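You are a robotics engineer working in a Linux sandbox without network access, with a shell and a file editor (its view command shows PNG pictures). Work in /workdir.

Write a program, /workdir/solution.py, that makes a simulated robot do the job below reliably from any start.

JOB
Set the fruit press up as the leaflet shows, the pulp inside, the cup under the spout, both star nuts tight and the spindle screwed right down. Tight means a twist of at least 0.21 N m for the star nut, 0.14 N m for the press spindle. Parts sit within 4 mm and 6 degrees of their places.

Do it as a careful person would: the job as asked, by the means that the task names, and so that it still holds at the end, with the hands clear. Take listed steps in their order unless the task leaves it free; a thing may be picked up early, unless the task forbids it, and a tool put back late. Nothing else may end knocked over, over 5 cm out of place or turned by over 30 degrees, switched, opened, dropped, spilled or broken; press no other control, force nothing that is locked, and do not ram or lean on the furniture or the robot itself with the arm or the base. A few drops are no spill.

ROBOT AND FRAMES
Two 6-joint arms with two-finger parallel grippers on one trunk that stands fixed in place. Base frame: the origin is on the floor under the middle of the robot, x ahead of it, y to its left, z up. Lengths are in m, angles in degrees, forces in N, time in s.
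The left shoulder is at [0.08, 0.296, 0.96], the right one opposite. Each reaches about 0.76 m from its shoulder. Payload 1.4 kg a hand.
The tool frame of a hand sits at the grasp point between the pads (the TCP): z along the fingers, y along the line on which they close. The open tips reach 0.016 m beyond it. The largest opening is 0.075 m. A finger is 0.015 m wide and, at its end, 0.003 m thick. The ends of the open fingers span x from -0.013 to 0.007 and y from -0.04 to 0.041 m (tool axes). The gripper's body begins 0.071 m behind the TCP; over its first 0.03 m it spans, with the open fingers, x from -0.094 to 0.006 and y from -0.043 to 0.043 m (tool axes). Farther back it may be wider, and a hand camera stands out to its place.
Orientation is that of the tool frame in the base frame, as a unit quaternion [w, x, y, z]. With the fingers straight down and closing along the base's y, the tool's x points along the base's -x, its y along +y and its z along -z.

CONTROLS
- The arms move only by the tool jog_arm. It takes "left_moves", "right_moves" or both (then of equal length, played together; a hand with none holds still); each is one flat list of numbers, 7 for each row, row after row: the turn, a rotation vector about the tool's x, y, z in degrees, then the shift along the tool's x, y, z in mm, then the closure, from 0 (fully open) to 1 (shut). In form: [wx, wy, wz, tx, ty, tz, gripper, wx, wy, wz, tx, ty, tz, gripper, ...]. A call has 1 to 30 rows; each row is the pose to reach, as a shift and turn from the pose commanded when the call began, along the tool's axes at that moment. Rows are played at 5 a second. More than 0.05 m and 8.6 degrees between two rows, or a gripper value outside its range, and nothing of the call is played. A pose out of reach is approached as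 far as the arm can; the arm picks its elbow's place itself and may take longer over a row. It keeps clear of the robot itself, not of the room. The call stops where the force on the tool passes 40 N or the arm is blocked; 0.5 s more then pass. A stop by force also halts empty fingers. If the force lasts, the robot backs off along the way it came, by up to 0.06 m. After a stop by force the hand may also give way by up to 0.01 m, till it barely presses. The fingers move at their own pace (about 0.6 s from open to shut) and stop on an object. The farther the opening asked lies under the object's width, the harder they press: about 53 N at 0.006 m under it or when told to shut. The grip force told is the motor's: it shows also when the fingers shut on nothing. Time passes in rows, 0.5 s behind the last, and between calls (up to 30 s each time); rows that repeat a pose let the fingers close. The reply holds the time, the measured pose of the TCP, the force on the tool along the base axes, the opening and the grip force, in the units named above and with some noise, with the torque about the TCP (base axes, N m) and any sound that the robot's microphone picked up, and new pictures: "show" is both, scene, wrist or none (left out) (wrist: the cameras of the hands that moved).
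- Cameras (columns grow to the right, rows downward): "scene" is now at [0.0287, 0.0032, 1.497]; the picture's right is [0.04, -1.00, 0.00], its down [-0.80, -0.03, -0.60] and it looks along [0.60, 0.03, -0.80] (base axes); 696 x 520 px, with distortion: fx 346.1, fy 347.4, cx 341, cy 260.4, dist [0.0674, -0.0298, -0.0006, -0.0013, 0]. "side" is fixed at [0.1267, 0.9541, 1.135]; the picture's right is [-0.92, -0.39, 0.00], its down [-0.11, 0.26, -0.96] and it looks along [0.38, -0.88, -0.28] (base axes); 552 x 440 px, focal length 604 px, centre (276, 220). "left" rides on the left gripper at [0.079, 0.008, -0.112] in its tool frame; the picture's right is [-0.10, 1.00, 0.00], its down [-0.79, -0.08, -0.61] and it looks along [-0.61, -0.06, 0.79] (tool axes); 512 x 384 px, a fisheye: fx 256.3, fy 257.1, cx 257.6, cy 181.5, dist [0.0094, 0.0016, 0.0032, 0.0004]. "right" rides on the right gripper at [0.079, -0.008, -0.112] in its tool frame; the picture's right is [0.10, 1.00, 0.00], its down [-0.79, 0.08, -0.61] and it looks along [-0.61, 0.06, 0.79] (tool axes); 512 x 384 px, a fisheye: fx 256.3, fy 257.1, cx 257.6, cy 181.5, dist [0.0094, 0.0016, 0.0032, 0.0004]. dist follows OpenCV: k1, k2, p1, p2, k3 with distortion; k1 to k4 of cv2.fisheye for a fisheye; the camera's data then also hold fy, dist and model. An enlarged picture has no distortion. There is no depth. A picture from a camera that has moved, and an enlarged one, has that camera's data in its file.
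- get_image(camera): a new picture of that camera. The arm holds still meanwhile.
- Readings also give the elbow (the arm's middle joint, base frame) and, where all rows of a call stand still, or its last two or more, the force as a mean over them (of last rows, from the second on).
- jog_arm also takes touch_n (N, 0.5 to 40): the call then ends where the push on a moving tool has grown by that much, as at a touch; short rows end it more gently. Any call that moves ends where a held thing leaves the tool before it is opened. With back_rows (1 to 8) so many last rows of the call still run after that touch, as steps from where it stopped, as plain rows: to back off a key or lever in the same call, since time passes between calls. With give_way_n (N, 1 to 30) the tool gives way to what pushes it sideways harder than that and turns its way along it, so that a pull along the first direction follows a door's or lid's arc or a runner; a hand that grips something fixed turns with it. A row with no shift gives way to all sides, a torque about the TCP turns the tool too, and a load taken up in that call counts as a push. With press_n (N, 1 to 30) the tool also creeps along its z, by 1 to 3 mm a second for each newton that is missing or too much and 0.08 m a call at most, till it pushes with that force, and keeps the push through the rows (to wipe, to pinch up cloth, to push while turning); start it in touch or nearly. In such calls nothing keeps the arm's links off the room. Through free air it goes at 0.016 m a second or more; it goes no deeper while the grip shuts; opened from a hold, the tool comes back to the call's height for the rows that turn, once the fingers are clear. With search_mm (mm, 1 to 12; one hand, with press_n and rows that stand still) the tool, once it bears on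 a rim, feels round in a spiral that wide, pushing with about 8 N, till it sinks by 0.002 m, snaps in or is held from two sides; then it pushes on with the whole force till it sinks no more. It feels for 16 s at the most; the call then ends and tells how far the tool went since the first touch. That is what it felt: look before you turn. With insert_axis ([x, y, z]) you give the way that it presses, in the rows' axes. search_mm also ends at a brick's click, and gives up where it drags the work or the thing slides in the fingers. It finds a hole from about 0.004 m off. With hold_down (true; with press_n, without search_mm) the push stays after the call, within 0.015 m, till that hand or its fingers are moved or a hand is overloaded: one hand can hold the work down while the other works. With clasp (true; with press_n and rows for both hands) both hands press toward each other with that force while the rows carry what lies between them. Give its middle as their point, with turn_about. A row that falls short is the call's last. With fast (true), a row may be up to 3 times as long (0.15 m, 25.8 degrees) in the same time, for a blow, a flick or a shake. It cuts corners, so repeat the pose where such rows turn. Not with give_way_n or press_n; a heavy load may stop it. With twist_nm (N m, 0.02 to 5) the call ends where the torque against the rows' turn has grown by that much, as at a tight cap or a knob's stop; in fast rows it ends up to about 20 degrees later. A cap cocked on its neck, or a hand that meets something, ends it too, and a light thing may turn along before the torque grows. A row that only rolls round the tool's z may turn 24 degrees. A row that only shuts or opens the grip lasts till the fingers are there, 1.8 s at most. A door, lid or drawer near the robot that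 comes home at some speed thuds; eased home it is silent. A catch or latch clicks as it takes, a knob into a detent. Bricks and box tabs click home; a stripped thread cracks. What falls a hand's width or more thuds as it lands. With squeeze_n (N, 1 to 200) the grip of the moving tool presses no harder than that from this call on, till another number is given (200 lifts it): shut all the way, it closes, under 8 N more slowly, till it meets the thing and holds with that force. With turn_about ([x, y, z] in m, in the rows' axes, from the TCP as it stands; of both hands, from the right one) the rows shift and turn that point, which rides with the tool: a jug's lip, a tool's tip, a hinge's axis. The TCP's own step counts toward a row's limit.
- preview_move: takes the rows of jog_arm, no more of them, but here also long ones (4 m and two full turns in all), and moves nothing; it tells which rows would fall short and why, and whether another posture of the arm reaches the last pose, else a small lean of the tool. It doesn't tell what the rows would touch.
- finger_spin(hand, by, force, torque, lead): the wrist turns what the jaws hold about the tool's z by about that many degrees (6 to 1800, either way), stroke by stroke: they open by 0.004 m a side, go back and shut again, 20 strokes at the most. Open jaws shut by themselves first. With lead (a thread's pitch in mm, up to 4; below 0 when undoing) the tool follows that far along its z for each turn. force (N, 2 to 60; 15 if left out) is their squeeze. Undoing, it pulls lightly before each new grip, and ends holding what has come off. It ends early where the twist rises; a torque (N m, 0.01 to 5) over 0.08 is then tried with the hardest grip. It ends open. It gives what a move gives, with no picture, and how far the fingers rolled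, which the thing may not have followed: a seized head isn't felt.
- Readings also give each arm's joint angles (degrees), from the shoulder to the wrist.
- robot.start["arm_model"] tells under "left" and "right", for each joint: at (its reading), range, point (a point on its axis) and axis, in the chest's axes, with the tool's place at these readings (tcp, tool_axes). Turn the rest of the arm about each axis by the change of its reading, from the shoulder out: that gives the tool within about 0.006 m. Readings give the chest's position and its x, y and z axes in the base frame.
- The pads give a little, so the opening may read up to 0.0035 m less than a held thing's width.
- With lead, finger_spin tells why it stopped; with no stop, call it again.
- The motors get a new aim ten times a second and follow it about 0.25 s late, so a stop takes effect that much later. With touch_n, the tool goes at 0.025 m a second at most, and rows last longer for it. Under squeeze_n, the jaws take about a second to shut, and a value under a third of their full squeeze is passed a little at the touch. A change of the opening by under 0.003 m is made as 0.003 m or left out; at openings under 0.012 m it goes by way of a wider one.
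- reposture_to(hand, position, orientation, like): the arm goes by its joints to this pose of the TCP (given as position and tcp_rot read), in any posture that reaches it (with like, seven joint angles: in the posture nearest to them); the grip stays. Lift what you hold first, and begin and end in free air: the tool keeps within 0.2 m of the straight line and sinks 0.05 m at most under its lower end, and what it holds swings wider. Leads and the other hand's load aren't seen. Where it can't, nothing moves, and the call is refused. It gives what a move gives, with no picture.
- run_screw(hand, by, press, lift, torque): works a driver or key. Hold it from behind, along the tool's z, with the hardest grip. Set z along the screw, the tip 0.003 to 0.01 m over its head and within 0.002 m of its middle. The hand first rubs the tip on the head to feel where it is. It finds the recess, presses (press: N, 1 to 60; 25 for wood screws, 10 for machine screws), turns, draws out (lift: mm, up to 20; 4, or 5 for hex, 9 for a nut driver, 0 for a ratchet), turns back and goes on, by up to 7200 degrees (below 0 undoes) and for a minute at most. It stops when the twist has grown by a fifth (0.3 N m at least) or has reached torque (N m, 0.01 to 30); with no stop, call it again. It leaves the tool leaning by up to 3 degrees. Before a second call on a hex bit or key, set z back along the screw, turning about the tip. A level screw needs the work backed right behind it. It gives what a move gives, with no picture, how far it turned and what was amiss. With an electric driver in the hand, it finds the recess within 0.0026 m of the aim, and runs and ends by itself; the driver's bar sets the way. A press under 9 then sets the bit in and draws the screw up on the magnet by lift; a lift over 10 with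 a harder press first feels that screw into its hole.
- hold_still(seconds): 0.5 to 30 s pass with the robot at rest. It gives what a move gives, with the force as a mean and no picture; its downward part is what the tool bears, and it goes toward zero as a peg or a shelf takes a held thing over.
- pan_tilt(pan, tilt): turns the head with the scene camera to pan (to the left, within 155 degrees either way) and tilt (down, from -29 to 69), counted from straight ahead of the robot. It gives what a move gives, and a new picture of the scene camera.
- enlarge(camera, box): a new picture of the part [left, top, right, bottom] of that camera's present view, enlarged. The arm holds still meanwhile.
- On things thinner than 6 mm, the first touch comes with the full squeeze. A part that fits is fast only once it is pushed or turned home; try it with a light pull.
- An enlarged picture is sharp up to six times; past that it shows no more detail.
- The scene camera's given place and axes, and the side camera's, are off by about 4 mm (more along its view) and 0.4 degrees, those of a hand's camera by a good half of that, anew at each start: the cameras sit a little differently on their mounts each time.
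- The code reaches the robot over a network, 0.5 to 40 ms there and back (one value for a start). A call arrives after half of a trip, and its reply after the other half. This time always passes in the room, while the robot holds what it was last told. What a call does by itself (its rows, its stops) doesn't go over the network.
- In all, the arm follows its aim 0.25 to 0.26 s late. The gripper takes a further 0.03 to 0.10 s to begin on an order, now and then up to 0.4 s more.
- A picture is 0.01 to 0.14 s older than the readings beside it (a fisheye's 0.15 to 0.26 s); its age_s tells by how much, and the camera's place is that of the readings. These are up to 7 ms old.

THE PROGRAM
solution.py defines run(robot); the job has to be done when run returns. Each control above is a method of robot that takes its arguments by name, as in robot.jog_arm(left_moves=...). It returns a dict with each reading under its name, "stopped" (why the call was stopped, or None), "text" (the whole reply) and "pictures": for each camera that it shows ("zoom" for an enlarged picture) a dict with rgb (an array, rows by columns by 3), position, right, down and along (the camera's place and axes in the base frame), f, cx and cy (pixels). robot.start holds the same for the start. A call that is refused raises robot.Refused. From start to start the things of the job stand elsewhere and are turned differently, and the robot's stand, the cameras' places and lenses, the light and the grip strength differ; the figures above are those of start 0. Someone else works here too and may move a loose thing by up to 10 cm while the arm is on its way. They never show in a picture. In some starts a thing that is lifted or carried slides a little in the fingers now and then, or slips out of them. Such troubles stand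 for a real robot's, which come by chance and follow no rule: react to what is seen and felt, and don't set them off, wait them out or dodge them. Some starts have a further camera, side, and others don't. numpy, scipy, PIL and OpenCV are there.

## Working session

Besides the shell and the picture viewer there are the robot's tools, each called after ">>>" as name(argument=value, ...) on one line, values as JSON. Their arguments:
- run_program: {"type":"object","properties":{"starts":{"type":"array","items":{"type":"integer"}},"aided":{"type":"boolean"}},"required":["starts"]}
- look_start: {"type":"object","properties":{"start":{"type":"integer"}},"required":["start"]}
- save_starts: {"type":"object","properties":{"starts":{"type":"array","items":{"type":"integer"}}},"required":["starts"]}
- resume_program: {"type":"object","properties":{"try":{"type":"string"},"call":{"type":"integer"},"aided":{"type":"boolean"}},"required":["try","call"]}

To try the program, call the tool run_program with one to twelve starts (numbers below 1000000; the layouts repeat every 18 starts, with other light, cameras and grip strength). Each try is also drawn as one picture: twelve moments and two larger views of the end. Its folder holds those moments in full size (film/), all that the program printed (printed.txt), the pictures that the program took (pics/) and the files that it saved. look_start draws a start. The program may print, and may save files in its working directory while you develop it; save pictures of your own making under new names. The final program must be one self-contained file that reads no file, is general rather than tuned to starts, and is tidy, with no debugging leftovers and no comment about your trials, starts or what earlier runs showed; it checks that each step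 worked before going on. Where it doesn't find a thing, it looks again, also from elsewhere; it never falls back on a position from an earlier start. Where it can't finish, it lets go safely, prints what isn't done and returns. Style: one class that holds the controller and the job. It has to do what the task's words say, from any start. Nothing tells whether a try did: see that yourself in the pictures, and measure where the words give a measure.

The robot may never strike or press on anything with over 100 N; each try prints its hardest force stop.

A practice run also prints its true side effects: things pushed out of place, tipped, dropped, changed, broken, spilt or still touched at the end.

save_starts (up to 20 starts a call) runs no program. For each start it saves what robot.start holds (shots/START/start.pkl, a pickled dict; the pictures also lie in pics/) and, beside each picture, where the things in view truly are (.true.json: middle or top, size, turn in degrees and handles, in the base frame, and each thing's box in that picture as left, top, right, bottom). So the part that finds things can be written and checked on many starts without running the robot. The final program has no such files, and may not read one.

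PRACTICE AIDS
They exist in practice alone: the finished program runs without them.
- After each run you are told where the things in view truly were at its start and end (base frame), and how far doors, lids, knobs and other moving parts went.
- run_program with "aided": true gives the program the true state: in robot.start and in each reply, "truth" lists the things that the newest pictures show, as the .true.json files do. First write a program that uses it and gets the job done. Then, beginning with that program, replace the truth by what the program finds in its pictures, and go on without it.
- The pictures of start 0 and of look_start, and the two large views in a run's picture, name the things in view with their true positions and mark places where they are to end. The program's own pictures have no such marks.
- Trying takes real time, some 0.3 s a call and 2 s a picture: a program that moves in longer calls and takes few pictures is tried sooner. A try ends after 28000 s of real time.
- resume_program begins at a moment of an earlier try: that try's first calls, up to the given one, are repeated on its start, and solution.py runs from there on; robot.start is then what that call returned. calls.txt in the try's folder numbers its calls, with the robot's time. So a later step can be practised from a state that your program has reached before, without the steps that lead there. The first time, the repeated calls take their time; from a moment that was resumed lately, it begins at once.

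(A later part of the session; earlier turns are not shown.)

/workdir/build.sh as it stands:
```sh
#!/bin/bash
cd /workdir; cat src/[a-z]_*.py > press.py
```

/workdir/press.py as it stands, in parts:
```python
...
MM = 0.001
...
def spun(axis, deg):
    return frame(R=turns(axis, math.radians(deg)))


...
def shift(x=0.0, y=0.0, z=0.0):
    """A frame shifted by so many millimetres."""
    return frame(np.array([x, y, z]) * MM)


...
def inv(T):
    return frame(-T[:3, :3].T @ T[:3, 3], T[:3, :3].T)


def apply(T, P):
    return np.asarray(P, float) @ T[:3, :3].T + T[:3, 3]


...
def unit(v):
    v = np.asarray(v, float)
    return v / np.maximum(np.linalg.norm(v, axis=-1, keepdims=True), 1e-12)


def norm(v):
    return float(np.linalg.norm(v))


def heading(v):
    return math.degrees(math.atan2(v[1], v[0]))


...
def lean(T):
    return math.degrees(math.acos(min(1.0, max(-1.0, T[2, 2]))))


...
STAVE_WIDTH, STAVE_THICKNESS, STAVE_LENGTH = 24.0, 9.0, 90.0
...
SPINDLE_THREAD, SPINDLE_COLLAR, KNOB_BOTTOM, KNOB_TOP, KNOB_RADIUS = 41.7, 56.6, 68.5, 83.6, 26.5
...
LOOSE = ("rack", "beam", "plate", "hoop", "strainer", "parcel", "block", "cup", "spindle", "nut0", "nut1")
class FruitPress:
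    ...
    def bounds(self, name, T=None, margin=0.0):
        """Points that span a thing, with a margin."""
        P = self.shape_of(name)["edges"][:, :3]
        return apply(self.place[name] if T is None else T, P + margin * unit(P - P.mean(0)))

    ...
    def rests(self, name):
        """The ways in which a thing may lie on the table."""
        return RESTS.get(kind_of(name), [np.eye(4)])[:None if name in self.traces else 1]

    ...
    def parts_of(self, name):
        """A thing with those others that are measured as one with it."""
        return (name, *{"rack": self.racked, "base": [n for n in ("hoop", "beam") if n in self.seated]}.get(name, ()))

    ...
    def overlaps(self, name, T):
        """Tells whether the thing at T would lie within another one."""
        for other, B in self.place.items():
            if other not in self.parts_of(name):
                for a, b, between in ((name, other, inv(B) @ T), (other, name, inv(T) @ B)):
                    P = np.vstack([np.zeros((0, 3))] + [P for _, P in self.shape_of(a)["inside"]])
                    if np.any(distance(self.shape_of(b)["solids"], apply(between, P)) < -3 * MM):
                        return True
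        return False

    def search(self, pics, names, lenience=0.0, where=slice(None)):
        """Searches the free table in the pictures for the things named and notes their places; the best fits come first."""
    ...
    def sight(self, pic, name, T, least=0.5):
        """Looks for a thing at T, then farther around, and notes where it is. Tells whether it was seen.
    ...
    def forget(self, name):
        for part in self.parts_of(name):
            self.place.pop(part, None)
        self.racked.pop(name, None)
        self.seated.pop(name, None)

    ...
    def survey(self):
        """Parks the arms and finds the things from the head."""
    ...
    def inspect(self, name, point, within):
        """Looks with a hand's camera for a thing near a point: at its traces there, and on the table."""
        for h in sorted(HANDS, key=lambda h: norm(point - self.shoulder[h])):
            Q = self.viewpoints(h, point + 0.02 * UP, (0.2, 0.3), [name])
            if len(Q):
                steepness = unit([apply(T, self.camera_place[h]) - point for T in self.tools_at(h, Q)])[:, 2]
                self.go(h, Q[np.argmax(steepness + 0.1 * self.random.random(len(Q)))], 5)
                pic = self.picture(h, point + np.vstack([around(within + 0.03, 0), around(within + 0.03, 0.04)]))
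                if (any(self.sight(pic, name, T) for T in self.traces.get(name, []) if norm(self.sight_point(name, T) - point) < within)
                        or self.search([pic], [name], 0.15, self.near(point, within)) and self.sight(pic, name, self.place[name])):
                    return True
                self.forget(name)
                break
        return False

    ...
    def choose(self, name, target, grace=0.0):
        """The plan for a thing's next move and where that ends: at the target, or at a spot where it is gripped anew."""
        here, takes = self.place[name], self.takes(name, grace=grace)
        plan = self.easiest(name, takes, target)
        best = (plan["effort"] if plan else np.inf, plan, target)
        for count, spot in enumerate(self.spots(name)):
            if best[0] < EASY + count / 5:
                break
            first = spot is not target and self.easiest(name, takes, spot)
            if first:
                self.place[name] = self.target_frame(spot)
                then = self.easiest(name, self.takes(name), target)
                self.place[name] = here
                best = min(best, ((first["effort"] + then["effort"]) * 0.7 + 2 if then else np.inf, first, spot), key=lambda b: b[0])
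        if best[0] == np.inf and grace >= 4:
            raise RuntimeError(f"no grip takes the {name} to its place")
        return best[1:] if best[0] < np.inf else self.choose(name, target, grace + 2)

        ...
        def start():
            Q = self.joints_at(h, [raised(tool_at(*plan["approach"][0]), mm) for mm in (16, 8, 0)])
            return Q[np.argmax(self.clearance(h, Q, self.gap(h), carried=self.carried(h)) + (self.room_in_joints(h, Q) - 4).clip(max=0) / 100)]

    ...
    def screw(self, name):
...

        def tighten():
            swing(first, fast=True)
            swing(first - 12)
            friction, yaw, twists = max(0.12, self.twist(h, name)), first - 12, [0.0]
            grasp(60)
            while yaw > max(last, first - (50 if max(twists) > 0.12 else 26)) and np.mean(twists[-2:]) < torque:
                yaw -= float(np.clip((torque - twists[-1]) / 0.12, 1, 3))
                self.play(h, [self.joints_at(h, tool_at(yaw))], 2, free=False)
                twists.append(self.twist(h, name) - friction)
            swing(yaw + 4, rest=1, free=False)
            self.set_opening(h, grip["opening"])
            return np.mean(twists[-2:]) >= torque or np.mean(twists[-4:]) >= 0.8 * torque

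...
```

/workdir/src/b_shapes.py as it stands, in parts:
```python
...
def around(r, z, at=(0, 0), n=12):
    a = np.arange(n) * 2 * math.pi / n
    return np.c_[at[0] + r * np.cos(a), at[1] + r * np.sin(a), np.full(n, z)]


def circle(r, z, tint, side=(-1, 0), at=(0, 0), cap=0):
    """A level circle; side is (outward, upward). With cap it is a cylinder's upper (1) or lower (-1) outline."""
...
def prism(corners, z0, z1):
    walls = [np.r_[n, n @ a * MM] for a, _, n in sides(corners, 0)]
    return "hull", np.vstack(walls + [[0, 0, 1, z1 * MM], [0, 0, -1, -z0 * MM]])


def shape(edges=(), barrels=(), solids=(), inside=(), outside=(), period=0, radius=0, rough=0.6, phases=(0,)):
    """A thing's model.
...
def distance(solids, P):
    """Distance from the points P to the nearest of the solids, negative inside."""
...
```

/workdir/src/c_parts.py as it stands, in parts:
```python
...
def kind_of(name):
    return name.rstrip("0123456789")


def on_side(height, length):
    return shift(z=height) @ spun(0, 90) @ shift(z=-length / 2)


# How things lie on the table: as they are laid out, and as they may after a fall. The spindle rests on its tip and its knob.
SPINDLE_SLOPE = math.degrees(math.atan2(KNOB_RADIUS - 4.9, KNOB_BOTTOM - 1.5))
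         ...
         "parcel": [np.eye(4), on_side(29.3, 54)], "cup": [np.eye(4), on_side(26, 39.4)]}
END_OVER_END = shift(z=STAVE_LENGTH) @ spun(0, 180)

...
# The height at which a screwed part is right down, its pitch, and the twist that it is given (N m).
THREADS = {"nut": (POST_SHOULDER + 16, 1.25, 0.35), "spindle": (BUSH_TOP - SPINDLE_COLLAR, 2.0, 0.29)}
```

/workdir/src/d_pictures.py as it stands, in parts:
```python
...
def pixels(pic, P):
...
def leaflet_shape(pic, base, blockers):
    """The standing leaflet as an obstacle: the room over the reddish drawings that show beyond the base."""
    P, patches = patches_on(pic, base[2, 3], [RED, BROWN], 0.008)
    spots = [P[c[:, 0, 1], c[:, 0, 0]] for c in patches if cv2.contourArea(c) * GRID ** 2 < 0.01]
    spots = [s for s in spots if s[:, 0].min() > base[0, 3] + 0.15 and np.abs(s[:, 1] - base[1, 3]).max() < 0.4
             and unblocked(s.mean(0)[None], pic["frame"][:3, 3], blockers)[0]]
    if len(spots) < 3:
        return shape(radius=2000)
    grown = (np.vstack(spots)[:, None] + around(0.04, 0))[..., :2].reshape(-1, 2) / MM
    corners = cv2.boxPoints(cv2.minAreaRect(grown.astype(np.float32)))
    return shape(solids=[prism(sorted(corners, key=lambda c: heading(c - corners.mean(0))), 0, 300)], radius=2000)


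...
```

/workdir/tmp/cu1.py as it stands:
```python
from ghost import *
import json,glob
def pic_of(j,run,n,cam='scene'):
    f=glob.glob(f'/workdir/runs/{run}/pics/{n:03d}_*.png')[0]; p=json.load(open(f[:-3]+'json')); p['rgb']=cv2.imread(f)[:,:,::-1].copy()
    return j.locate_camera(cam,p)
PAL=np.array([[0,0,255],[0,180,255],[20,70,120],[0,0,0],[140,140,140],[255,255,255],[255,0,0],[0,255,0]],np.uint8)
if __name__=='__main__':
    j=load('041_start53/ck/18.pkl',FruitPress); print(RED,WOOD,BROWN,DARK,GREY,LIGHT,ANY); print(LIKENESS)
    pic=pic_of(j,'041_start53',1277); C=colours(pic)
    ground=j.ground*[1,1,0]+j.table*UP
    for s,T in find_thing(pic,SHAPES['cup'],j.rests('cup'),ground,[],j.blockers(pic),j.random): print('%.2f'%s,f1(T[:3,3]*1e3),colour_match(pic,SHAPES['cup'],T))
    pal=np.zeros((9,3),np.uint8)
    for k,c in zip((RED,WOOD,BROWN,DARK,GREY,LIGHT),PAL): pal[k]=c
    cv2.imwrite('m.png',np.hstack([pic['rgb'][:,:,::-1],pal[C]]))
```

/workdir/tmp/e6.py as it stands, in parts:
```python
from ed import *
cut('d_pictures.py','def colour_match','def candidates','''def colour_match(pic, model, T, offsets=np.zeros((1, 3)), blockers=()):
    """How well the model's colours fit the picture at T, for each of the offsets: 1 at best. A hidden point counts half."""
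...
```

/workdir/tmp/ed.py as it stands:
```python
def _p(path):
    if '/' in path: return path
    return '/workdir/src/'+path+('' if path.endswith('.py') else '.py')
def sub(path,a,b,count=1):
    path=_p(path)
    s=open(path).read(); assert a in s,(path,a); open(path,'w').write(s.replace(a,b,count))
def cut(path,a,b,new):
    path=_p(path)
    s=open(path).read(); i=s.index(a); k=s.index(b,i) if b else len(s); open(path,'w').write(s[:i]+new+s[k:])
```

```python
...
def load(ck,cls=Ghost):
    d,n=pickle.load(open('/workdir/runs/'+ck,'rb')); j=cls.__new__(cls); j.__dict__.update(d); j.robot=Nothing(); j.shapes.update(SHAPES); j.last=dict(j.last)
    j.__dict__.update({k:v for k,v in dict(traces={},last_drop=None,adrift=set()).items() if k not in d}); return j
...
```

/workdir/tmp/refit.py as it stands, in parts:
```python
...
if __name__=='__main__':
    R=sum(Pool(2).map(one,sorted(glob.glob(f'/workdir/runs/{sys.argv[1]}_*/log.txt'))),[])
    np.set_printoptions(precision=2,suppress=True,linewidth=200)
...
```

View /workdir/tmp/m.png

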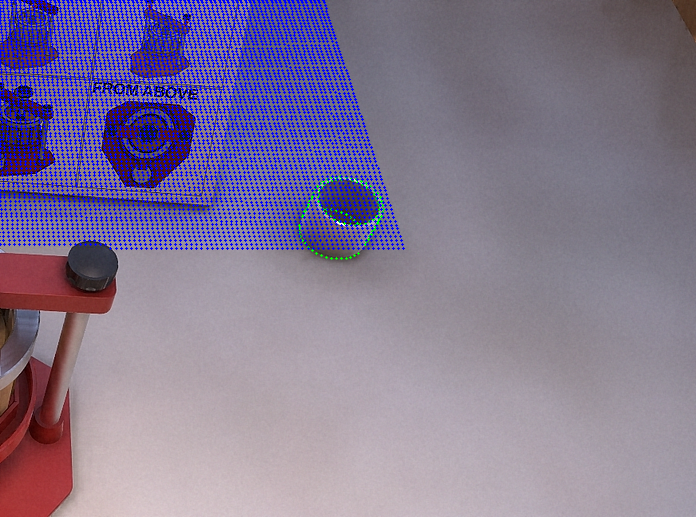

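```bash
cd /workdir/tmp && cat > lf.py <<'EOF'
from cu1 import *
ims=[]
for run in [os.path.basename(r) for r in sorted(glob.glob('/workdir/runs/031*')+glob.glob('/workdir/runs/041*'))]:
    j=load(run+'/ck/00.pkl',FruitPress); S=j.shapes['leaflet']['solids']
    d={n:distance(S,apply(inv(j.place['leaflet']),j.bounds(n))).min()*1e3 for n in j.place if n!='leaflet'}
    print(run[9:],[(n,round(d[n])) for n in sorted(d,key=d.get)[:2]],end=' | ')
    if run[9:] in ('35','53','44','48','60','51'):
        f=sorted(glob.glob(f'/workdir/runs/{run}/pics/00[1-9]_scene.png'))[0]; pic=pic_of(j,run,int(os.path.basename(f)[:3])); im=pic['rgb'][:,:,::-1].copy(); ground=j.ground*[1,1,0]+j.table*UP
        dd=distance(S,apply(inv(j.place['leaflet']),ground+.02*UP))
        for u in pixels(pic,ground[np.abs(dd)<.002]): cv2.circle(im,(int(u[0]),int(u[1])),1,(255,0,0),-1)
        ims.append(cv2.resize(im[40:280,170:520],None,fx=1.4,fy=1.4))
cv2.imwrite('m.png',np.vstack([np.hstack(ims[:3]),np.hstack(ims[3:])]))
EOF
timeout 200 python lf.py
```

```text
18 [('cup', 31), ('hoop', 33)] | 25 [('cup', 51), ('hoop', 70)] | 28 [('hoop', 39), ('base', 70)] | 31 [('hoop', 58), ('parcel', 70)] | 32 [('hoop', 34), ('spindle', 48)] | 33 [('spindle', 61), ('base', 83)] | 34 [('spindle', 41), ('hoop', 103)] | 35 [('cup', -12), ('spindle', 48)] | 37 [('base', 106), ('hoop', 108)] | 38 [('base', 46), ('hoop', 60)] | 40 [('hoop', 37), ('spindle', 48)] | 42 [('spindle', 47), ('cup', 51)] | 39 [('spindle', 67), ('hoop', 79)] | 41 [('spindle', 60), ('hoop', 66)] | 44 [('block', 41), ('parcel', 42)] | 45 [('hoop', 49), ('spindle', 61)] | 46 [('hoop', 44), ('base', 57)] | 47 [('hoop', 26), ('cup', 38)] | 48 [('spindle', 8), ('block', 15)] | 49 [('hoop', 57), ('parcel', 68)] | 51 [('spindle', 68), ('base', 82)]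 | 53 [('spindle', 17), ('hoop', 27)] | 58 [('hoop', 38), ('spindle', 55)] | 60 [('cup', 46), ('spindle', 54)] | 
```

View /workdir/tmp/m.png

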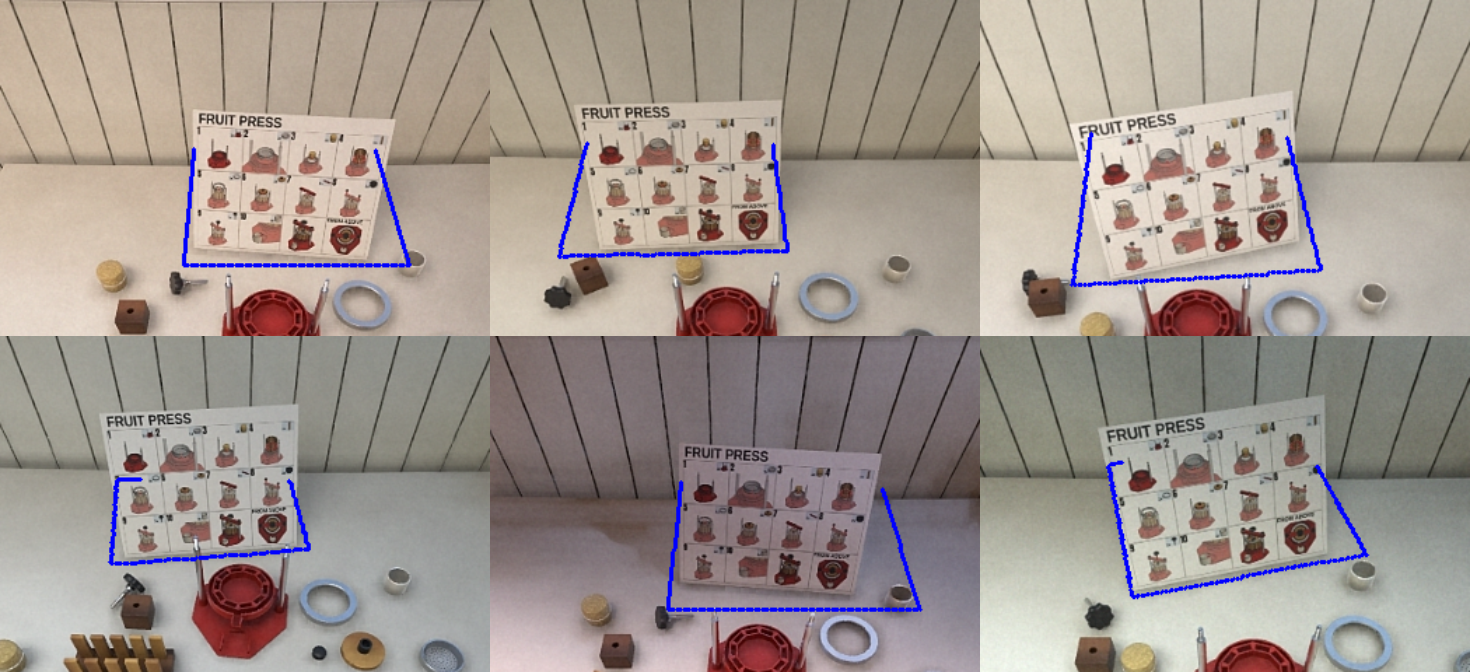

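```bash
cd /workdir/tmp && python - <<'EOF'
from ed import *
sub('d_pictures','''    corners = cv2.boxPoints(cv2.minAreaRect(grown.astype(np.float32)))
    return shape(solids=[prism(sorted(corners, key=lambda c: heading(c - corners.mean(0))), 0, 300)], radius=2000)
''','''    foot = pic["frame"][:2, 3] / MM
    wedge = [foot, *(foot + 3000 * unit(pick(grown - foot, key=heading)) for pick in (min, max))]
    corners = cv2.intersectConvexConvex(cv2.boxPoints(cv2.minAreaRect(grown.astype(np.float32))), np.float32(wedge))[1][:, 0]
    return shape(solids=[prism(cv2.convexHull(corners.round())[:, 0], 0, 300)], radius=2000)
''')
cut('c_parts','# How things lie on the table','END_OVER_END','''# How things lie on the table: the spindle on its knob, and on its tip unless it leans on something; others upright until they fall.
SPINDLE_SLOPE = math.degrees(math.atan2(KNOB_RADIUS - 4.9, KNOB_BOTTOM - 1.5))
RESTS = {"spindle": [spun(1, slope - 90) @ shift(KNOB_RADIUS, 0, -KNOB_BOTTOM - 1) for slope in (SPINDLE_SLOPE, 2)]}
FALLS = {"stave": [on_side(STAVE_THICKNESS / 2, STAVE_LENGTH)], "parcel": [on_side(29.3, 54)], "cup": [on_side(26, 39.4)]}
''')
sub('g_see','''        return RESTS.get(kind_of(name), [np.eye(4)])[:None if name in self.traces else 1]''','''        return RESTS.get(kind_of(name), [np.eye(4)]) + FALLS.get(kind_of(name), []) * (name in self.traces)''')
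sub('g_see','''            if other not in self.parts_of(name):
                for a, b''','''            if other not in (*self.parts_of(name), "leaflet"):
                for a, b''')
sub('h_plan','''            raise RuntimeError(f"no grip takes the {name} to its place")''','''            self.forget(name)
            raise RuntimeError(f"no grip takes the {name} to its place")''')
EOF
cd .. && ./build.sh && cd tmp && python - <<'EOF'
import re,glob,collections,numpy as np
S=collections.defaultdict(list)
for f in glob.glob('/workdir/runs/041*/log.txt'):
    L=open(f).read().split('\n')
    for a,b in zip(L,L[1:]):
        m=re.search(r'measure (\D+)\d* (\S+)/(\S+)',a)
        if m and 'looked' in b: S[m[1].strip()].append((float(m[2]),float(m[3])))
for k,v in S.items(): v=np.array(v); print(k,len(v),'share',np.percentile(v[:,0],[0,10,50]).round(2),'merit',np.percentile(v[:,1],[0,10,50]).round(2))
EOF
sed -i "s/j=load(run+'\/ck\/00.pkl',FruitPress); S=j.shapes\['leaflet'\]\['solids'\]/j=load(run+'\/ck\/00.pkl',FruitPress); f=sorted(glob.glob(f'\/workdir\/runs\/{run}\/pics\/00[1-9]_scene.png'))[0]; pic=pic_of(j,run,int(os.path.basename(f)[:3])); j.place['leaflet']=flat(0,0,j.table); S=leaflet_shape(pic,j.place['base'],j.blockers(pic))['solids']/" lf.py; timeout 200 python lf.py
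```

```text
strainer 12 share [0.71 0.84 0.88] merit [0.71 0.81 0.84]
parcel 12 share [0.91 0.91 0.96] merit [0.91 0.91 0.96]
rack 121 share [0.69 0.78 0.88] merit [0.66 0.71 0.79]
hoop 13 share [0.65 0.73 0.79] merit [0.63 0.71 0.76]
plate 12 share [0.85 0.92 0.96] merit [0.84 0.92 0.95]
beam 12 share [0.82 0.84 0.89] merit [0.82 0.83 0.87]
nut 24 share [0.64 0.69 0.81] merit [0.64 0.69 0.8 ]
spindle 12 share [0.64 0.65 0.79] merit [0.64 0.65 0.76]
cup 11 share [0.54 0.62 0.78] merit [0.54 0.62 0.77]
stave 3 share [0.83 0.85 0.95] merit [0.77 0.79 0.87]
18 [('hoop', 31), ('base', 58)] | 25 [('hoop', 69), ('cup', 105)] | 28 [('hoop', 43), ('base', 56)] | 31 [('hoop', 56), ('parcel', 65)] | 32 [('hoop', 33), ('spindle', 53)] | 33 [('spindle', 53), ('base', 81)] | 34 [('spindle', 39), ('hoop', 103)] | 35 [('spindle', 43), ('hoop', 56)] | 37 [('base', 103), ('spindle', 122)] | 38 [('base', 44), ('block', 64)] | 40 [('hoop', 35), ('spindle', 48)] | 42 [('spindle', 51), ('cup', 55)] | 39 [('spindle', 65), ('hoop', 77)] | 41 [('hoop', 64), ('spindle', 84)] | 44 [('parcel', 42), ('block', 43)] | 45 [('hoop', 51), ('spindle', 77)] | 46 [('hoop', 41), ('base', 55)] | 47 [('hoop', 28), ('cup', 94)] | 48 [('base', 68), ('parcel', 68)] | 49 [('hoop', 56), ('parcel', 67)] | 51 [('spindle', 63), ('base', 82)] | 53 [('spindle', 18), ('hoop', 24)] | 58 [('hoop', 39), ('spindle', 56)] | 60 [('spindle', 55), ('cup', 57)] | 
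```

View /workdir/tmp/m.png

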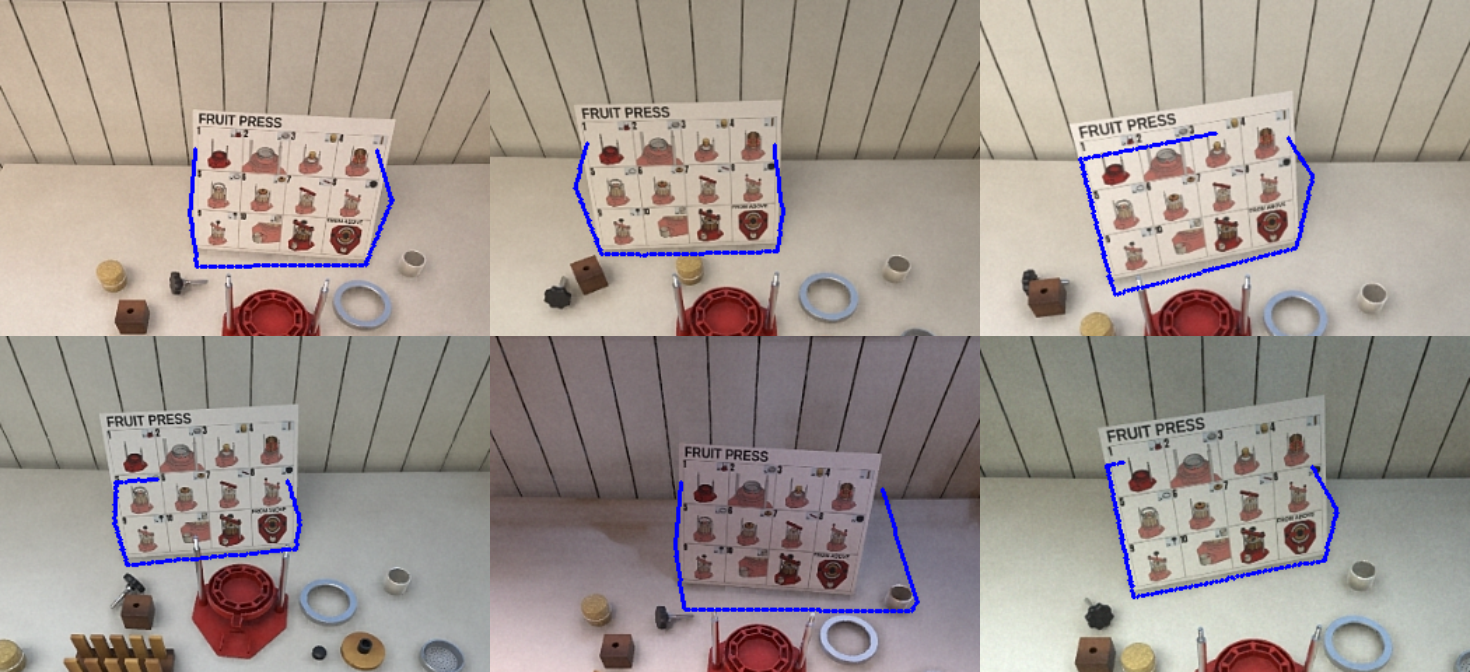

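```bash
cd /workdir/tmp && python - <<'EOF'
from ed import *
cut('d_pictures','    grown = (np.vstack(spots)[:, None]','    return shape(solids=[prism(cv2','''    near, wide = ((np.vstack(spots)[:, None] + around(r, 0))[..., :2].reshape(-1, 2) / MM for r in (0.04, 0.055))
    foot = pic["frame"][:2, 3] / MM
    wedge = [foot, *(foot + 3000 * unit(pick(wide - foot, key=heading)) for pick in (min, max))]
    corners = cv2.intersectConvexConvex(cv2.boxPoints(cv2.minAreaRect(np.float32(near))), np.float32(wedge))[1][:, 0]
''')
sub('g_see','self.sight(pic, name, self.place[name])):','self.sight(pic, name, self.place[name], 0.55)):')
EOF
cd .. && ./build.sh && cd tmp && cat > sv3.py <<'EOF'
from cu1 import *
from multiprocessing import Pool
def raw(run,f):
    f=f'/workdir/runs/{run}/pics/'+f; p=json.load(open(f[:-3]+'json')); p['rgb']=cv2.imread(f)[:,:,::-1].copy(); return p
class Rep:
    def __init__(s,run):
        s.run=run; s.fs=sorted([f for f in os.listdir(f'/workdir/runs/{run}/pics') if f.endswith('png') and not f.startswith('000')],key=lambda f:int(f.split('_')[0]))
        s.start=dict(pickle.load(open(f'/workdir/shots/{int(run[9:])%18}/start.pkl','rb'))); s.base={a:b for a,b in s.start.items() if a!='pictures'}; s.k=0; s.Refused=KeyError
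    def pan_tilt(s,**kw): s.k=1; return dict(s.base,pictures={'scene':raw(s.run,s.fs[0])})
    def enlarge(s,**kw):
        s.k+=1; return dict(s.base,pictures={'zoom':raw(s.run,s.fs[min(s.k-1,7)])})
class SJ(FruitPress):
    def play(s,*a,**k): return True
def one(run):
    t0=time.process_time(); j=SJ(Rep(run)); j.survey(); o=load(run+'/ck/00.pkl').place; B=o['base']@inv(j.place['base'])
    c=lambda n,T:j.bounds(n,T).mean(0)
    d=[f"{n}:{'new' if n not in o else 'gone' if n not in j.place else '%.0f'%(norm(c(n,B@j.place[n])-c(n,o[n]))*1e3)}" for n in LOOSE if (n in o)!=(n in j.place) or n in o and norm(c(n,B@j.place[n])-c(n,o[n]))>0.008]
    near=min(distance(j.shapes['leaflet']['solids'],apply(inv(j.place['leaflet']),j.bounds(n))).min()*1e3 for n in j.place if n!='leaflet')
    return f"{run[9:]} {d or ''} sp{lean(j.place['spindle']) if 'spindle' in j.place else -1:.0f} lf{near:.0f} {time.process_time()-t0:.0f}s"
if __name__=='__main__':
    runs=[os.path.basename(r) for pat in (sys.argv[1:] or ['031','041']) for r in sorted(glob.glob(f'/workdir/runs/{pat}*'))]
    print(' | '.join(Pool(2).map(one,runs)))
EOF
timeout 570 python sv3.py 2>&1 | tail -12
```

```text
18  sp72 lf33 25s | 25  sp72 lf70 23s | 28  sp72 lf39 26s | 31  sp72 lf58 30s | 32  sp72 lf35 24s | 33 ['nut0:368', 'nut1:368'] sp72 lf60 29s | 34  sp72 lf42 25s | 35 ['nut0:101', 'nut1:101'] sp72 lf48 29s | 37  sp72 lf106 20s | 38  sp72 lf46 27s | 40  sp72 lf38 27s | 42  sp72 lf47 25s | 39  sp72 lf67 25s | 41  sp72 lf66 24s | 44  sp72 lf41 24s | 45  sp88 lf49 27s | 46  sp72 lf44 24s | 47  sp72 lf26 26s | 48  sp88 lf59 22s | 49  sp72 lf57 29s | 51  sp72 lf67 26s | 53 ['cup:new'] sp72 lf45 28s | 58  sp72 lf37 22s | 60 ['spindle:23'] sp72 lf45 25s
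```

```bash
cd /workdir/tmp && cat > ends.py <<'EOF'
import sys,glob,os,cv2,numpy as np
ims=[]
for r in sorted(glob.glob(f'/workdir/runs/{sys.argv[1]}_*')):
    if r[-2:] in sys.argv[2:]: continue
    f=sorted([f for f in os.listdir(r+'/pics') if f.endswith('png')],key=lambda f:int(f.split('_')[0]))[-1]; im=cv2.imread(r+'/pics/'+f); h,w=im.shape[:2]
    im=cv2.resize(im[:,w//2-int(h*.42):w//2+int(h*.42)],(380,452),interpolation=cv2.INTER_AREA); cv2.putText(im,r[-7:],(3,16),0,.6,(0,0,255),2); ims.append(im)
n=4 if len(ims)>10 else 5 if len(ims)>8 else 4; ims+= [0*ims[0]]*(-len(ims)%n)
cv2.imwrite('m.png',np.vstack([np.hstack(ims[k:k+n]) for k in range(0,len(ims),n)]))
EOF
python ends.py 041 48 53; cat > tw.py <<'EOF'
import sys,glob,re
for r in sorted(glob.glob(f'/workdir/runs/{sys.argv[1]}_*')):
    L=open(r+'/log.txt').read().split('\n'); out=[]; cur=None
    for l in L:
        if ' sweep ' in l: cur={'n':l.split()[3],'h':l.split()[4][0],'runs':[],'seen':[],'last':-9}; out.append(cur)
        m=re.match(r'\[(\d+) .*twist (\S+) yaw',l)
        if m:
            if not cur['runs'] or prev!='t': cur['runs'].append([])
            cur['runs'][-1].append(float(m[2])); prev='t'
        elif 'close' in l and cur and cur['runs'] and len(cur['runs'][-1])==1: pass
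        else: prev='x'
        m=re.search(r'screw seen (\S+)',l)
        if m: cur['seen'].append(m[1][:5])
    for c in out:
        t=c['runs'][-1] if c['runs'] else [0]; print(r[-2:],c['n'],c['h'],'tightens',len(c['runs']),'base %.2f'%t[0],'last',t[-5:],'prev max',max([max(x[1:] or [0])-x[0] for x in c['runs'][:-1]] or [0]).__round__(2),'seen',c['seen'][-1:])
EOF
python tw.py 041
```

```text
39 nut0 r tightens 7 base 0.13 last [0.48, 0.47, 0.47, 0.49, 0.51] prev max 0.08 seen ['184.1']
39 nut1 l tightens 5 base 0.15 last [0.45, 0.49, 0.48, 0.5, 0.53] prev max 0.08 seen ['183.8']
39 spindle r tightens 9 base 0.12 last [0.39, 0.41, 0.4, 0.42, 0.4] prev max 0.11 seen ['135.6']
41 nut0 r tightens 1 base 0.07 last [0.45, 0.46, 0.45, 0.48, 0.5] prev max 0 seen ['184.2']
41 nut1 r tightens 8 base 0.16 last [0.43, 0.47, 0.49, 0.51, 0.54] prev max 0.14 seen ['184.0']
41 spindle r tightens 1 base 0.12 last [0.39, 0.39, 0.39, 0.39, 0.79] prev max 0 seen ['134.9']
44 nut0 r tightens 19 base 0.15 last [0.46, 0.42, 0.47, 0.52, 0.54] prev max 0.11 seen ['184.2']
44 nut1 l tightens 6 base 0.12 last [0.12, 0.43, 0.44, 0.49, 0.47] prev max 0.12 seen ['183.9']
44 spindle l tightens 9 base 0.19 last [0.36, 0.37, 0.37, 0.53, 1.05] prev max 0.11 seen ['135.8']
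45 nut0 r tightens 13 base 0.15 last [0.43, 0.31, 0.47, 0.5, 0.56] prev max 0.11 seen ['183.9']
45 nut1 l tightens 15 base 0.11 last [0.11, 0.48, 0.51] prev max 0.11 seen ['184.1']
45 spindle l tightens 3 base 0.15 last [0.41, 0.39, 0.38, 0.39, 0.72] prev max 0.08 seen ['135.7']
46 nut0 r tightens 23 base 0.14 last [0.37, 0.43, 0.43, 0.49, 0.51] prev max 0.12 seen ['183.8']
46 nut1 l tightens 13 base 0.20 last [0.5, 0.46, 0.54, 0.55, 0.62] prev max 0.1 seen ['183.4']
46 spindle r tightens 5 base 0.17 last [0.39, 0.4, 0.36, 0.5, 0.76] prev max 0.04 seen ['136.0']
47 nut0 r tightens 1 base 0.06 last [0.44, 0.4, 0.42, 0.46, 0.48] prev max 0 seen ['184.3']
47 nut1 r tightens 3 base 0.18 last [0.43, 0.49, 0.48, 0.55, 0.52] prev max 0.08 seen ['184.0']
47 spindle r tightens 10 base 0.13 last [0.38, 0.41, 0.38, 0.39, 0.53] prev max 0.09 seen ['134.8']
48 nut0 r tightens 17 base 0.16 last [0.46, 0.46, 0.47, 0.52, 0.51] prev max 0.08 seen ['184.1']
48 nut1 l tightens 16 base 0.12 last [0.42, 0.43, 0.39, 0.48, 0.5] prev max 0.1 seen ['183.6']
49 nut0 r tightens 1 base 0.03 last [0.44, 0.39, 0.44, 0.45, 0.52] prev max 0 seen ['184.3']
49 nut1 r tightens 15 base 0.16 last [0.16, 0.51, 0.55] prev max 0.1 seen ['183.8']
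49 spindle r tightens 6 base 0.13 last [0.36, 0.35, 0.39, 0.37, 0.55] prev max 0.1 seen ['135.2']
51 nut0 r tightens 1 base 0.17 last [0.39, 0.46, 0.45, 0.54, 0.54] prev max 0 seen ['183.2']
51 nut1 l tightens 8 base 0.18 last [0.42, 0.49, 0.56, 0.5, 0.58] prev max 0.08 seen ['183.3']
51 spindle l tightens 1 base 0.11 last [0.36, 0.38, 0.42, 0.39, 0.44] prev max 0 seen ['135.8']
53 nut0 r tightens 7 base 0.13 last [0.45, 0.39, 0.46, 0.47, 0.5] prev max 0.07 seen ['184.4']
53 nut1 l tightens 4 base 0.17 last [0.36, 0.48, 0.47, 0.54, 0.54] prev max 0.06 seen ['183.9']
53 spindle r tightens 5 base 0.15 last [0.4, 0.4, 0.38, 0.37, 0.6] prev max 0.09 seen ['135.8']
58 nut0 l tightens 7 base 0.19 last [0.43, 0.53, 0.4, 0.55, 0.55] prev max 0.06 seen ['183.5']
58 nut1 l tightens 7 base 0.07 last [0.35, 0.39, 0.42, 0.48, 0.48] prev max 0.09 seen ['184.7']
58 spindle l tightens 6 base 0.12 last [0.37, 0.38, 0.39, 0.35, 0.55] prev max 0.12 seen ['135.2']
60 nut0 r tightens 6 base 0.12 last [0.39, 0.47, 0.44, 0.43, 0.52] prev max 0.08 seen ['183.8']
60 nut1 l tightens 5 base 0.11 last [0.11, 0.43, 0.37, 0.53, 0.44] prev max 0.07 seen ['183.7']
60 spindle r tightens 9 base 0.11 last [0.36, 0.4, 0.38, 0.38, 0.45] prev max 0.11 seen ['135.8']
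```

View /workdir/tmp/m.png

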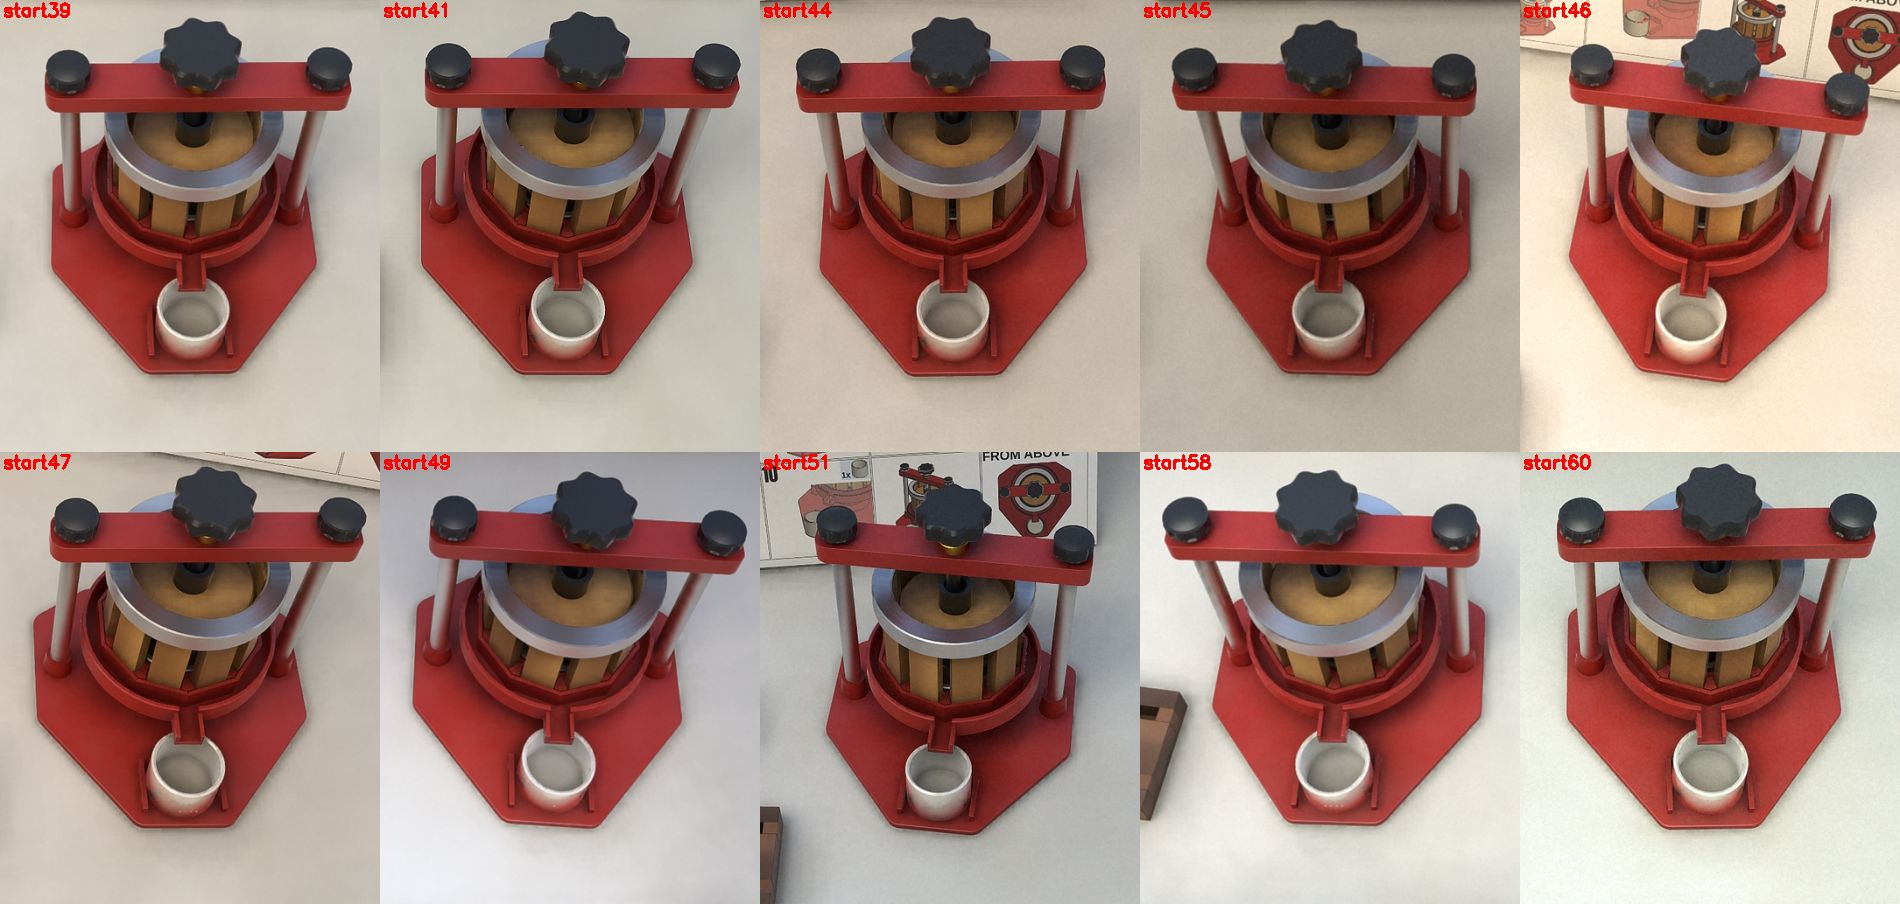

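```bash
cd /workdir/tmp && cat > tw2.py <<'EOF'
import sys,glob,re
for r in sys.argv[1:]:
    L=open('/workdir/runs/'+r+'/log.txt').read().split('\n'); out=[]; cur=None
    for l in L:
        if ' sweep ' in l: cur={'n':l.split()[3],'runs':[]}; out.append(cur)
        m=re.match(r'\[(\d+) .*twist (\S+) yaw (\S+)',l)
        if m:
            if not cur['runs'] or prev!='t': cur['runs'].append([])
            cur['runs'][-1].append((float(m[2]),float(m[3]))); prev='t'
        elif 'close' in l and cur and cur['runs'] and len(cur['runs'][-1])==1: pass
        else: prev='x'
    for c in out:
        t=c['runs'][-1]; print(r[-2:],c['n'],'base %.2f:'%t[0][0],' '.join('%.0f:%.0f'%((t[0][1]-y+180)%360-180,100*(m-t[0][0])) for m,y in t[1:]))
EOF
python tw2.py 041_start39 041_start41 041_start44 041_start46 041_start47 041_start51 041_start60
```

```text
39 nut0 base 0.13: 2:20 3:23 4:28 5:26 6:25 6:24 7:35 8:34 9:34 10:36 11:38
39 nut1 base 0.15: 2:30 3:34 4:33 4:35 6:38
39 spindle base 0.12: 2:5 3:8 5:6 7:12 9:13 9:8 11:10 13:12 14:17 16:17 17:14 17:14 19:19 20:21 20:23 22:24 23:20 24:22 25:21 26:26 27:22 28:24 28:27 29:29 30:28 31:30 32:28
41 nut0 base 0.07: 2:25 2:24 4:27 5:26 6:25 7:31 8:34 9:37 10:36 11:38 12:39 12:38 13:41 14:43
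41 nut1 base 0.16: 3:13 4:15 6:14 8:14 9:25 10:25 11:27 11:31 13:33 14:35 14:38
41 spindle base 0.12: 3:7 4:15 5:12 6:16 8:16 9:20 9:20 10:19 11:25 13:21 13:20 14:22 15:24 16:23 17:24 18:27 19:22 20:27 21:27 22:21 23:26 24:27 25:27 26:27 27:27 27:67
44 nut0 base 0.15: 2:25 3:27 4:19 6:25 7:31 7:27 8:32 9:37 10:39
44 nut1 base 0.12: 2:31 3:32 4:37 5:35
44 spindle base 0.19: 2:-1 5:2 7:3 9:3 12:5 13:5 15:13 16:11 18:11 19:15 21:17 22:13 23:18 24:14 25:16 26:20 27:18 28:22 29:17 30:20 32:19 32:17 33:18 35:18 35:34 35:86
46 nut0 base 0.14: 2:12 4:15 5:23 6:26 7:23 8:29 9:29 10:35 11:37
46 nut1 base 0.20: 3:24 4:22 5:23 6:20 7:28 8:23 9:30 10:26 11:34 12:35 13:42
46 spindle base 0.17: 2:6 4:7 6:9 8:9 10:13 11:13 12:11 14:18 14:13 16:16 18:13 19:19 20:19 20:17 22:21 22:17 23:21 24:19 25:22 26:24 28:22 28:23 30:19 31:33 31:59
47 nut0 base 0.06: 2:32 3:31 3:25 4:35 5:33 6:38 7:34 8:36 9:40 10:42
47 nut1 base 0.18: 3:21 4:19 4:23 6:25 7:25 8:31 9:30 9:37 10:34
47 spindle base 0.13: 2:8 4:11 6:9 7:11 9:13 10:12 11:15 13:17 13:14 14:20 15:14 16:20 17:17 18:23 20:24 20:23 22:28 23:23 23:28 24:25 25:28 26:25 27:26 28:40
51 nut0 base 0.17: 3:17 4:25 5:24 6:24 7:22 8:26 9:22 10:22 11:29 12:28 13:37 14:37
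51 nut1 base 0.18: 2:32 3:35 4:30 5:28 6:22 7:24 8:17 10:24 10:31 12:38 12:32 13:40
51 spindle base 0.11: 2:4 4:3 6:6 9:9 10:11 12:11 13:13 15:15 16:14 17:15 18:23 19:26 20:27 21:28 22:26 23:25 24:27 25:31 26:28 27:33
60 nut0 base 0.12: 2:24 2:28 4:27 5:35 6:32 6:31 7:40
60 nut1 base 0.11: 2:32 2:26 3:42 5:33
60 spindle base 0.11: 2:18 3:19 4:23 4:22 6:21 7:27 8:27 8:26 10:29 10:30 12:28 12:25 13:29 14:27 15:27 16:34
```

```bash
cd /workdir/tmp && python - <<'EOF'
from ed import *
sub('c_parts','SPINDLE_COLLAR, 2.0, 0.29)','SPINDLE_COLLAR, 2.0, 0.265)')
sub('j_screw','''and np.mean(twists[-2:]) < torque:''','''and not tight(twists):''')
sub('j_screw','''            return np.mean(twists[-2:]) >= torque or np.mean(twists[-4:]) >= 0.8 * torque''','''            return tight(twists) or np.mean(twists[-4:]) >= 0.87 * torque''')
sub('j_screw','''        def tighten():''','''        def tight(twists):
            return max(np.mean(twists[-2:]), twists[-1] - 0.06) >= torque

        def tighten():''')
EOF
cd .. && ./build.sh; n=$(grep -n "stave8 does not go in" runs/041_start41/log.txt | head -1 | cut -d: -f1); grep -n "CHOOSE stave8" runs/041_start41/log.txt; sed -n "$((n-62)),$((n-28))p" runs/041_start41/log.txt | grep -v "held\|fix_aim" | cut -c1-150
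```

```text
263:[331 647s] CHOOSE stave8 -> slot1 right tilt 36 w 9 drop 0 via (0, 28, 36) effort 0.8 at 385.0 104.2
476:[553 961s] CHOOSE stave8 -> slot1 left tilt 48 w 9 drop 0 via (0, 28, 36) effort 0.9 at 399.2 -116.8
[373 714s]   measure stave8 0.84/0.79 0.1 -0.3 -0.6 -0.7 -0.4 0.1
[373 714s]   seen_inside False
[374 716s]   glide -1.4 -0.0 0.3 err 1.1 -0.6 0.9 0.2 -0.3 -0.3 F 3.8 5.2 -0.9 
[376 717s]   base right True share 0.70 moved -0.4 0.3 -0.5 -0.0 0.0 0.0 | base -0.1 0.1 -0.0 -0.0
[376 717s]   measure stave8 0.84/0.78 0.2 -0.3 -0.5 -0.4 -0.3 -0.0
[376 717s]   measure stave8 0.91/0.78 4.6 -3.3 -4.1 -2.5 -3.3 -0.0
[380 724s]   settle True 4 1.6 -1.3 0.9 -0.2 -0.6 -0.4 -> 0.5 -0.4 0.3 -0.2 -0.2 0.3
[381 725s]   glide -0.2 0.2 -9.3 err 0.7 -0.3 8.6 -0.1 -0.2 0.2 F -2.0 -0.8 10.1 
[383 726s]   measure base 0.71/0.57 -0.1 0.6 -1.3 0.0 -0.1 -0.0
[383 726s]   measure stave8 0.92/0.81 -0.3 -0.1 -3.1 -1.5 -1.9 0.1
[383 726s]   seen_inside False
[385 732s]   glide 0.3 0.0 -8.9 err 1.5 -0.3 8.1 -1.0 -0.5 0.9 F 0.1 5.0 10.5 
[387 733s]   measure base 0.72/0.57 -0.0 0.7 -2.0 0.1 -0.1 0.0
[387 733s]   measure stave8 0.82/0.77 0.0 -0.1 0.0 -0.4 -0.2 0.1
[387 733s]   seen_inside False
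[388 735s]   glide 2.1 -2.7 1.1 err -0.9 1.2 0.5 0.2 0.3 0.3 F -3.4 -1.4 -0.6 
[390 736s]   base right True share 0.70 moved -0.1 0.2 -0.4 -0.0 0.0 0.0 | base -0.0 0.1 -0.0 0.0
[390 736s]   measure stave8 0.84/0.79 0.3 -0.1 0.1 -0.3 -0.3 -0.0
[390 736s]   measure stave8 0.94/0.89 -3.7 2.5 -2.9 0.9 1.7 -0.0
[392 740s]   settle True 2 -0.6 1.0 1.0 -0.1 -0.1 0.2 -> -0.4 0.4 1.2 0.0 -0.1 0.3
[393 742s]   glide 0.5 -0.4 -10.2 err 0.1 0.3 9.6 -0.0 -0.2 0.1 F -0.4 4.7 12.1 
[395 742s]   measure base 0.70/0.56 0.7 -0.5 -0.7 -0.0 -0.1 -0.0
[395 742s]   measure stave8 0.80/0.75 -0.1 -0.1 0.1 -0.2 -0.1 0.1
[395 742s]   seen_inside False
[397 748s]   glide 0.9 -0.9 -9.5 err -0.4 0.7 8.9 -0.8 0.1 0.9 F -0.7 4.9 11.4 
[399 750s]   rest 2 -0.0 -0.1 0.2 -0.2 0.1 -0.2 q 35.5 18.7 106.8 38.4 -38.9 67.8
[400 750s]   measure base 0.72/0.57 0.2 -0.1 -1.4 0.1 -0.1 0.0
[400 750s]   measure stave8 0.86/0.80 -0.2 -0.3 0.2 -0.2 -0.1 0.2
[400 750s]   seen_inside False
[401 752s]   glide -4.1 1.2 0.4 err 2.7 -0.2 0.6 0.2 -0.5 -0.3 F 5.6 3.0 0.7 
[403 754s]   rest 2 0.0 -0.1 0.2 -0.2 -0.0 0.1 q 35.9 18.0 107.4 38.4 -38.8 69.7
[404 754s]   base right True share 0.68 moved -0.4 0.3 -0.5 -0.0 0.0 0.0 | base -0.1 0.2 -0.0 -0.0
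[404 754s]   measure stave8 0.82/0.77 -0.3 -0.0 -0.1 -0.2 -0.0 0.0
```

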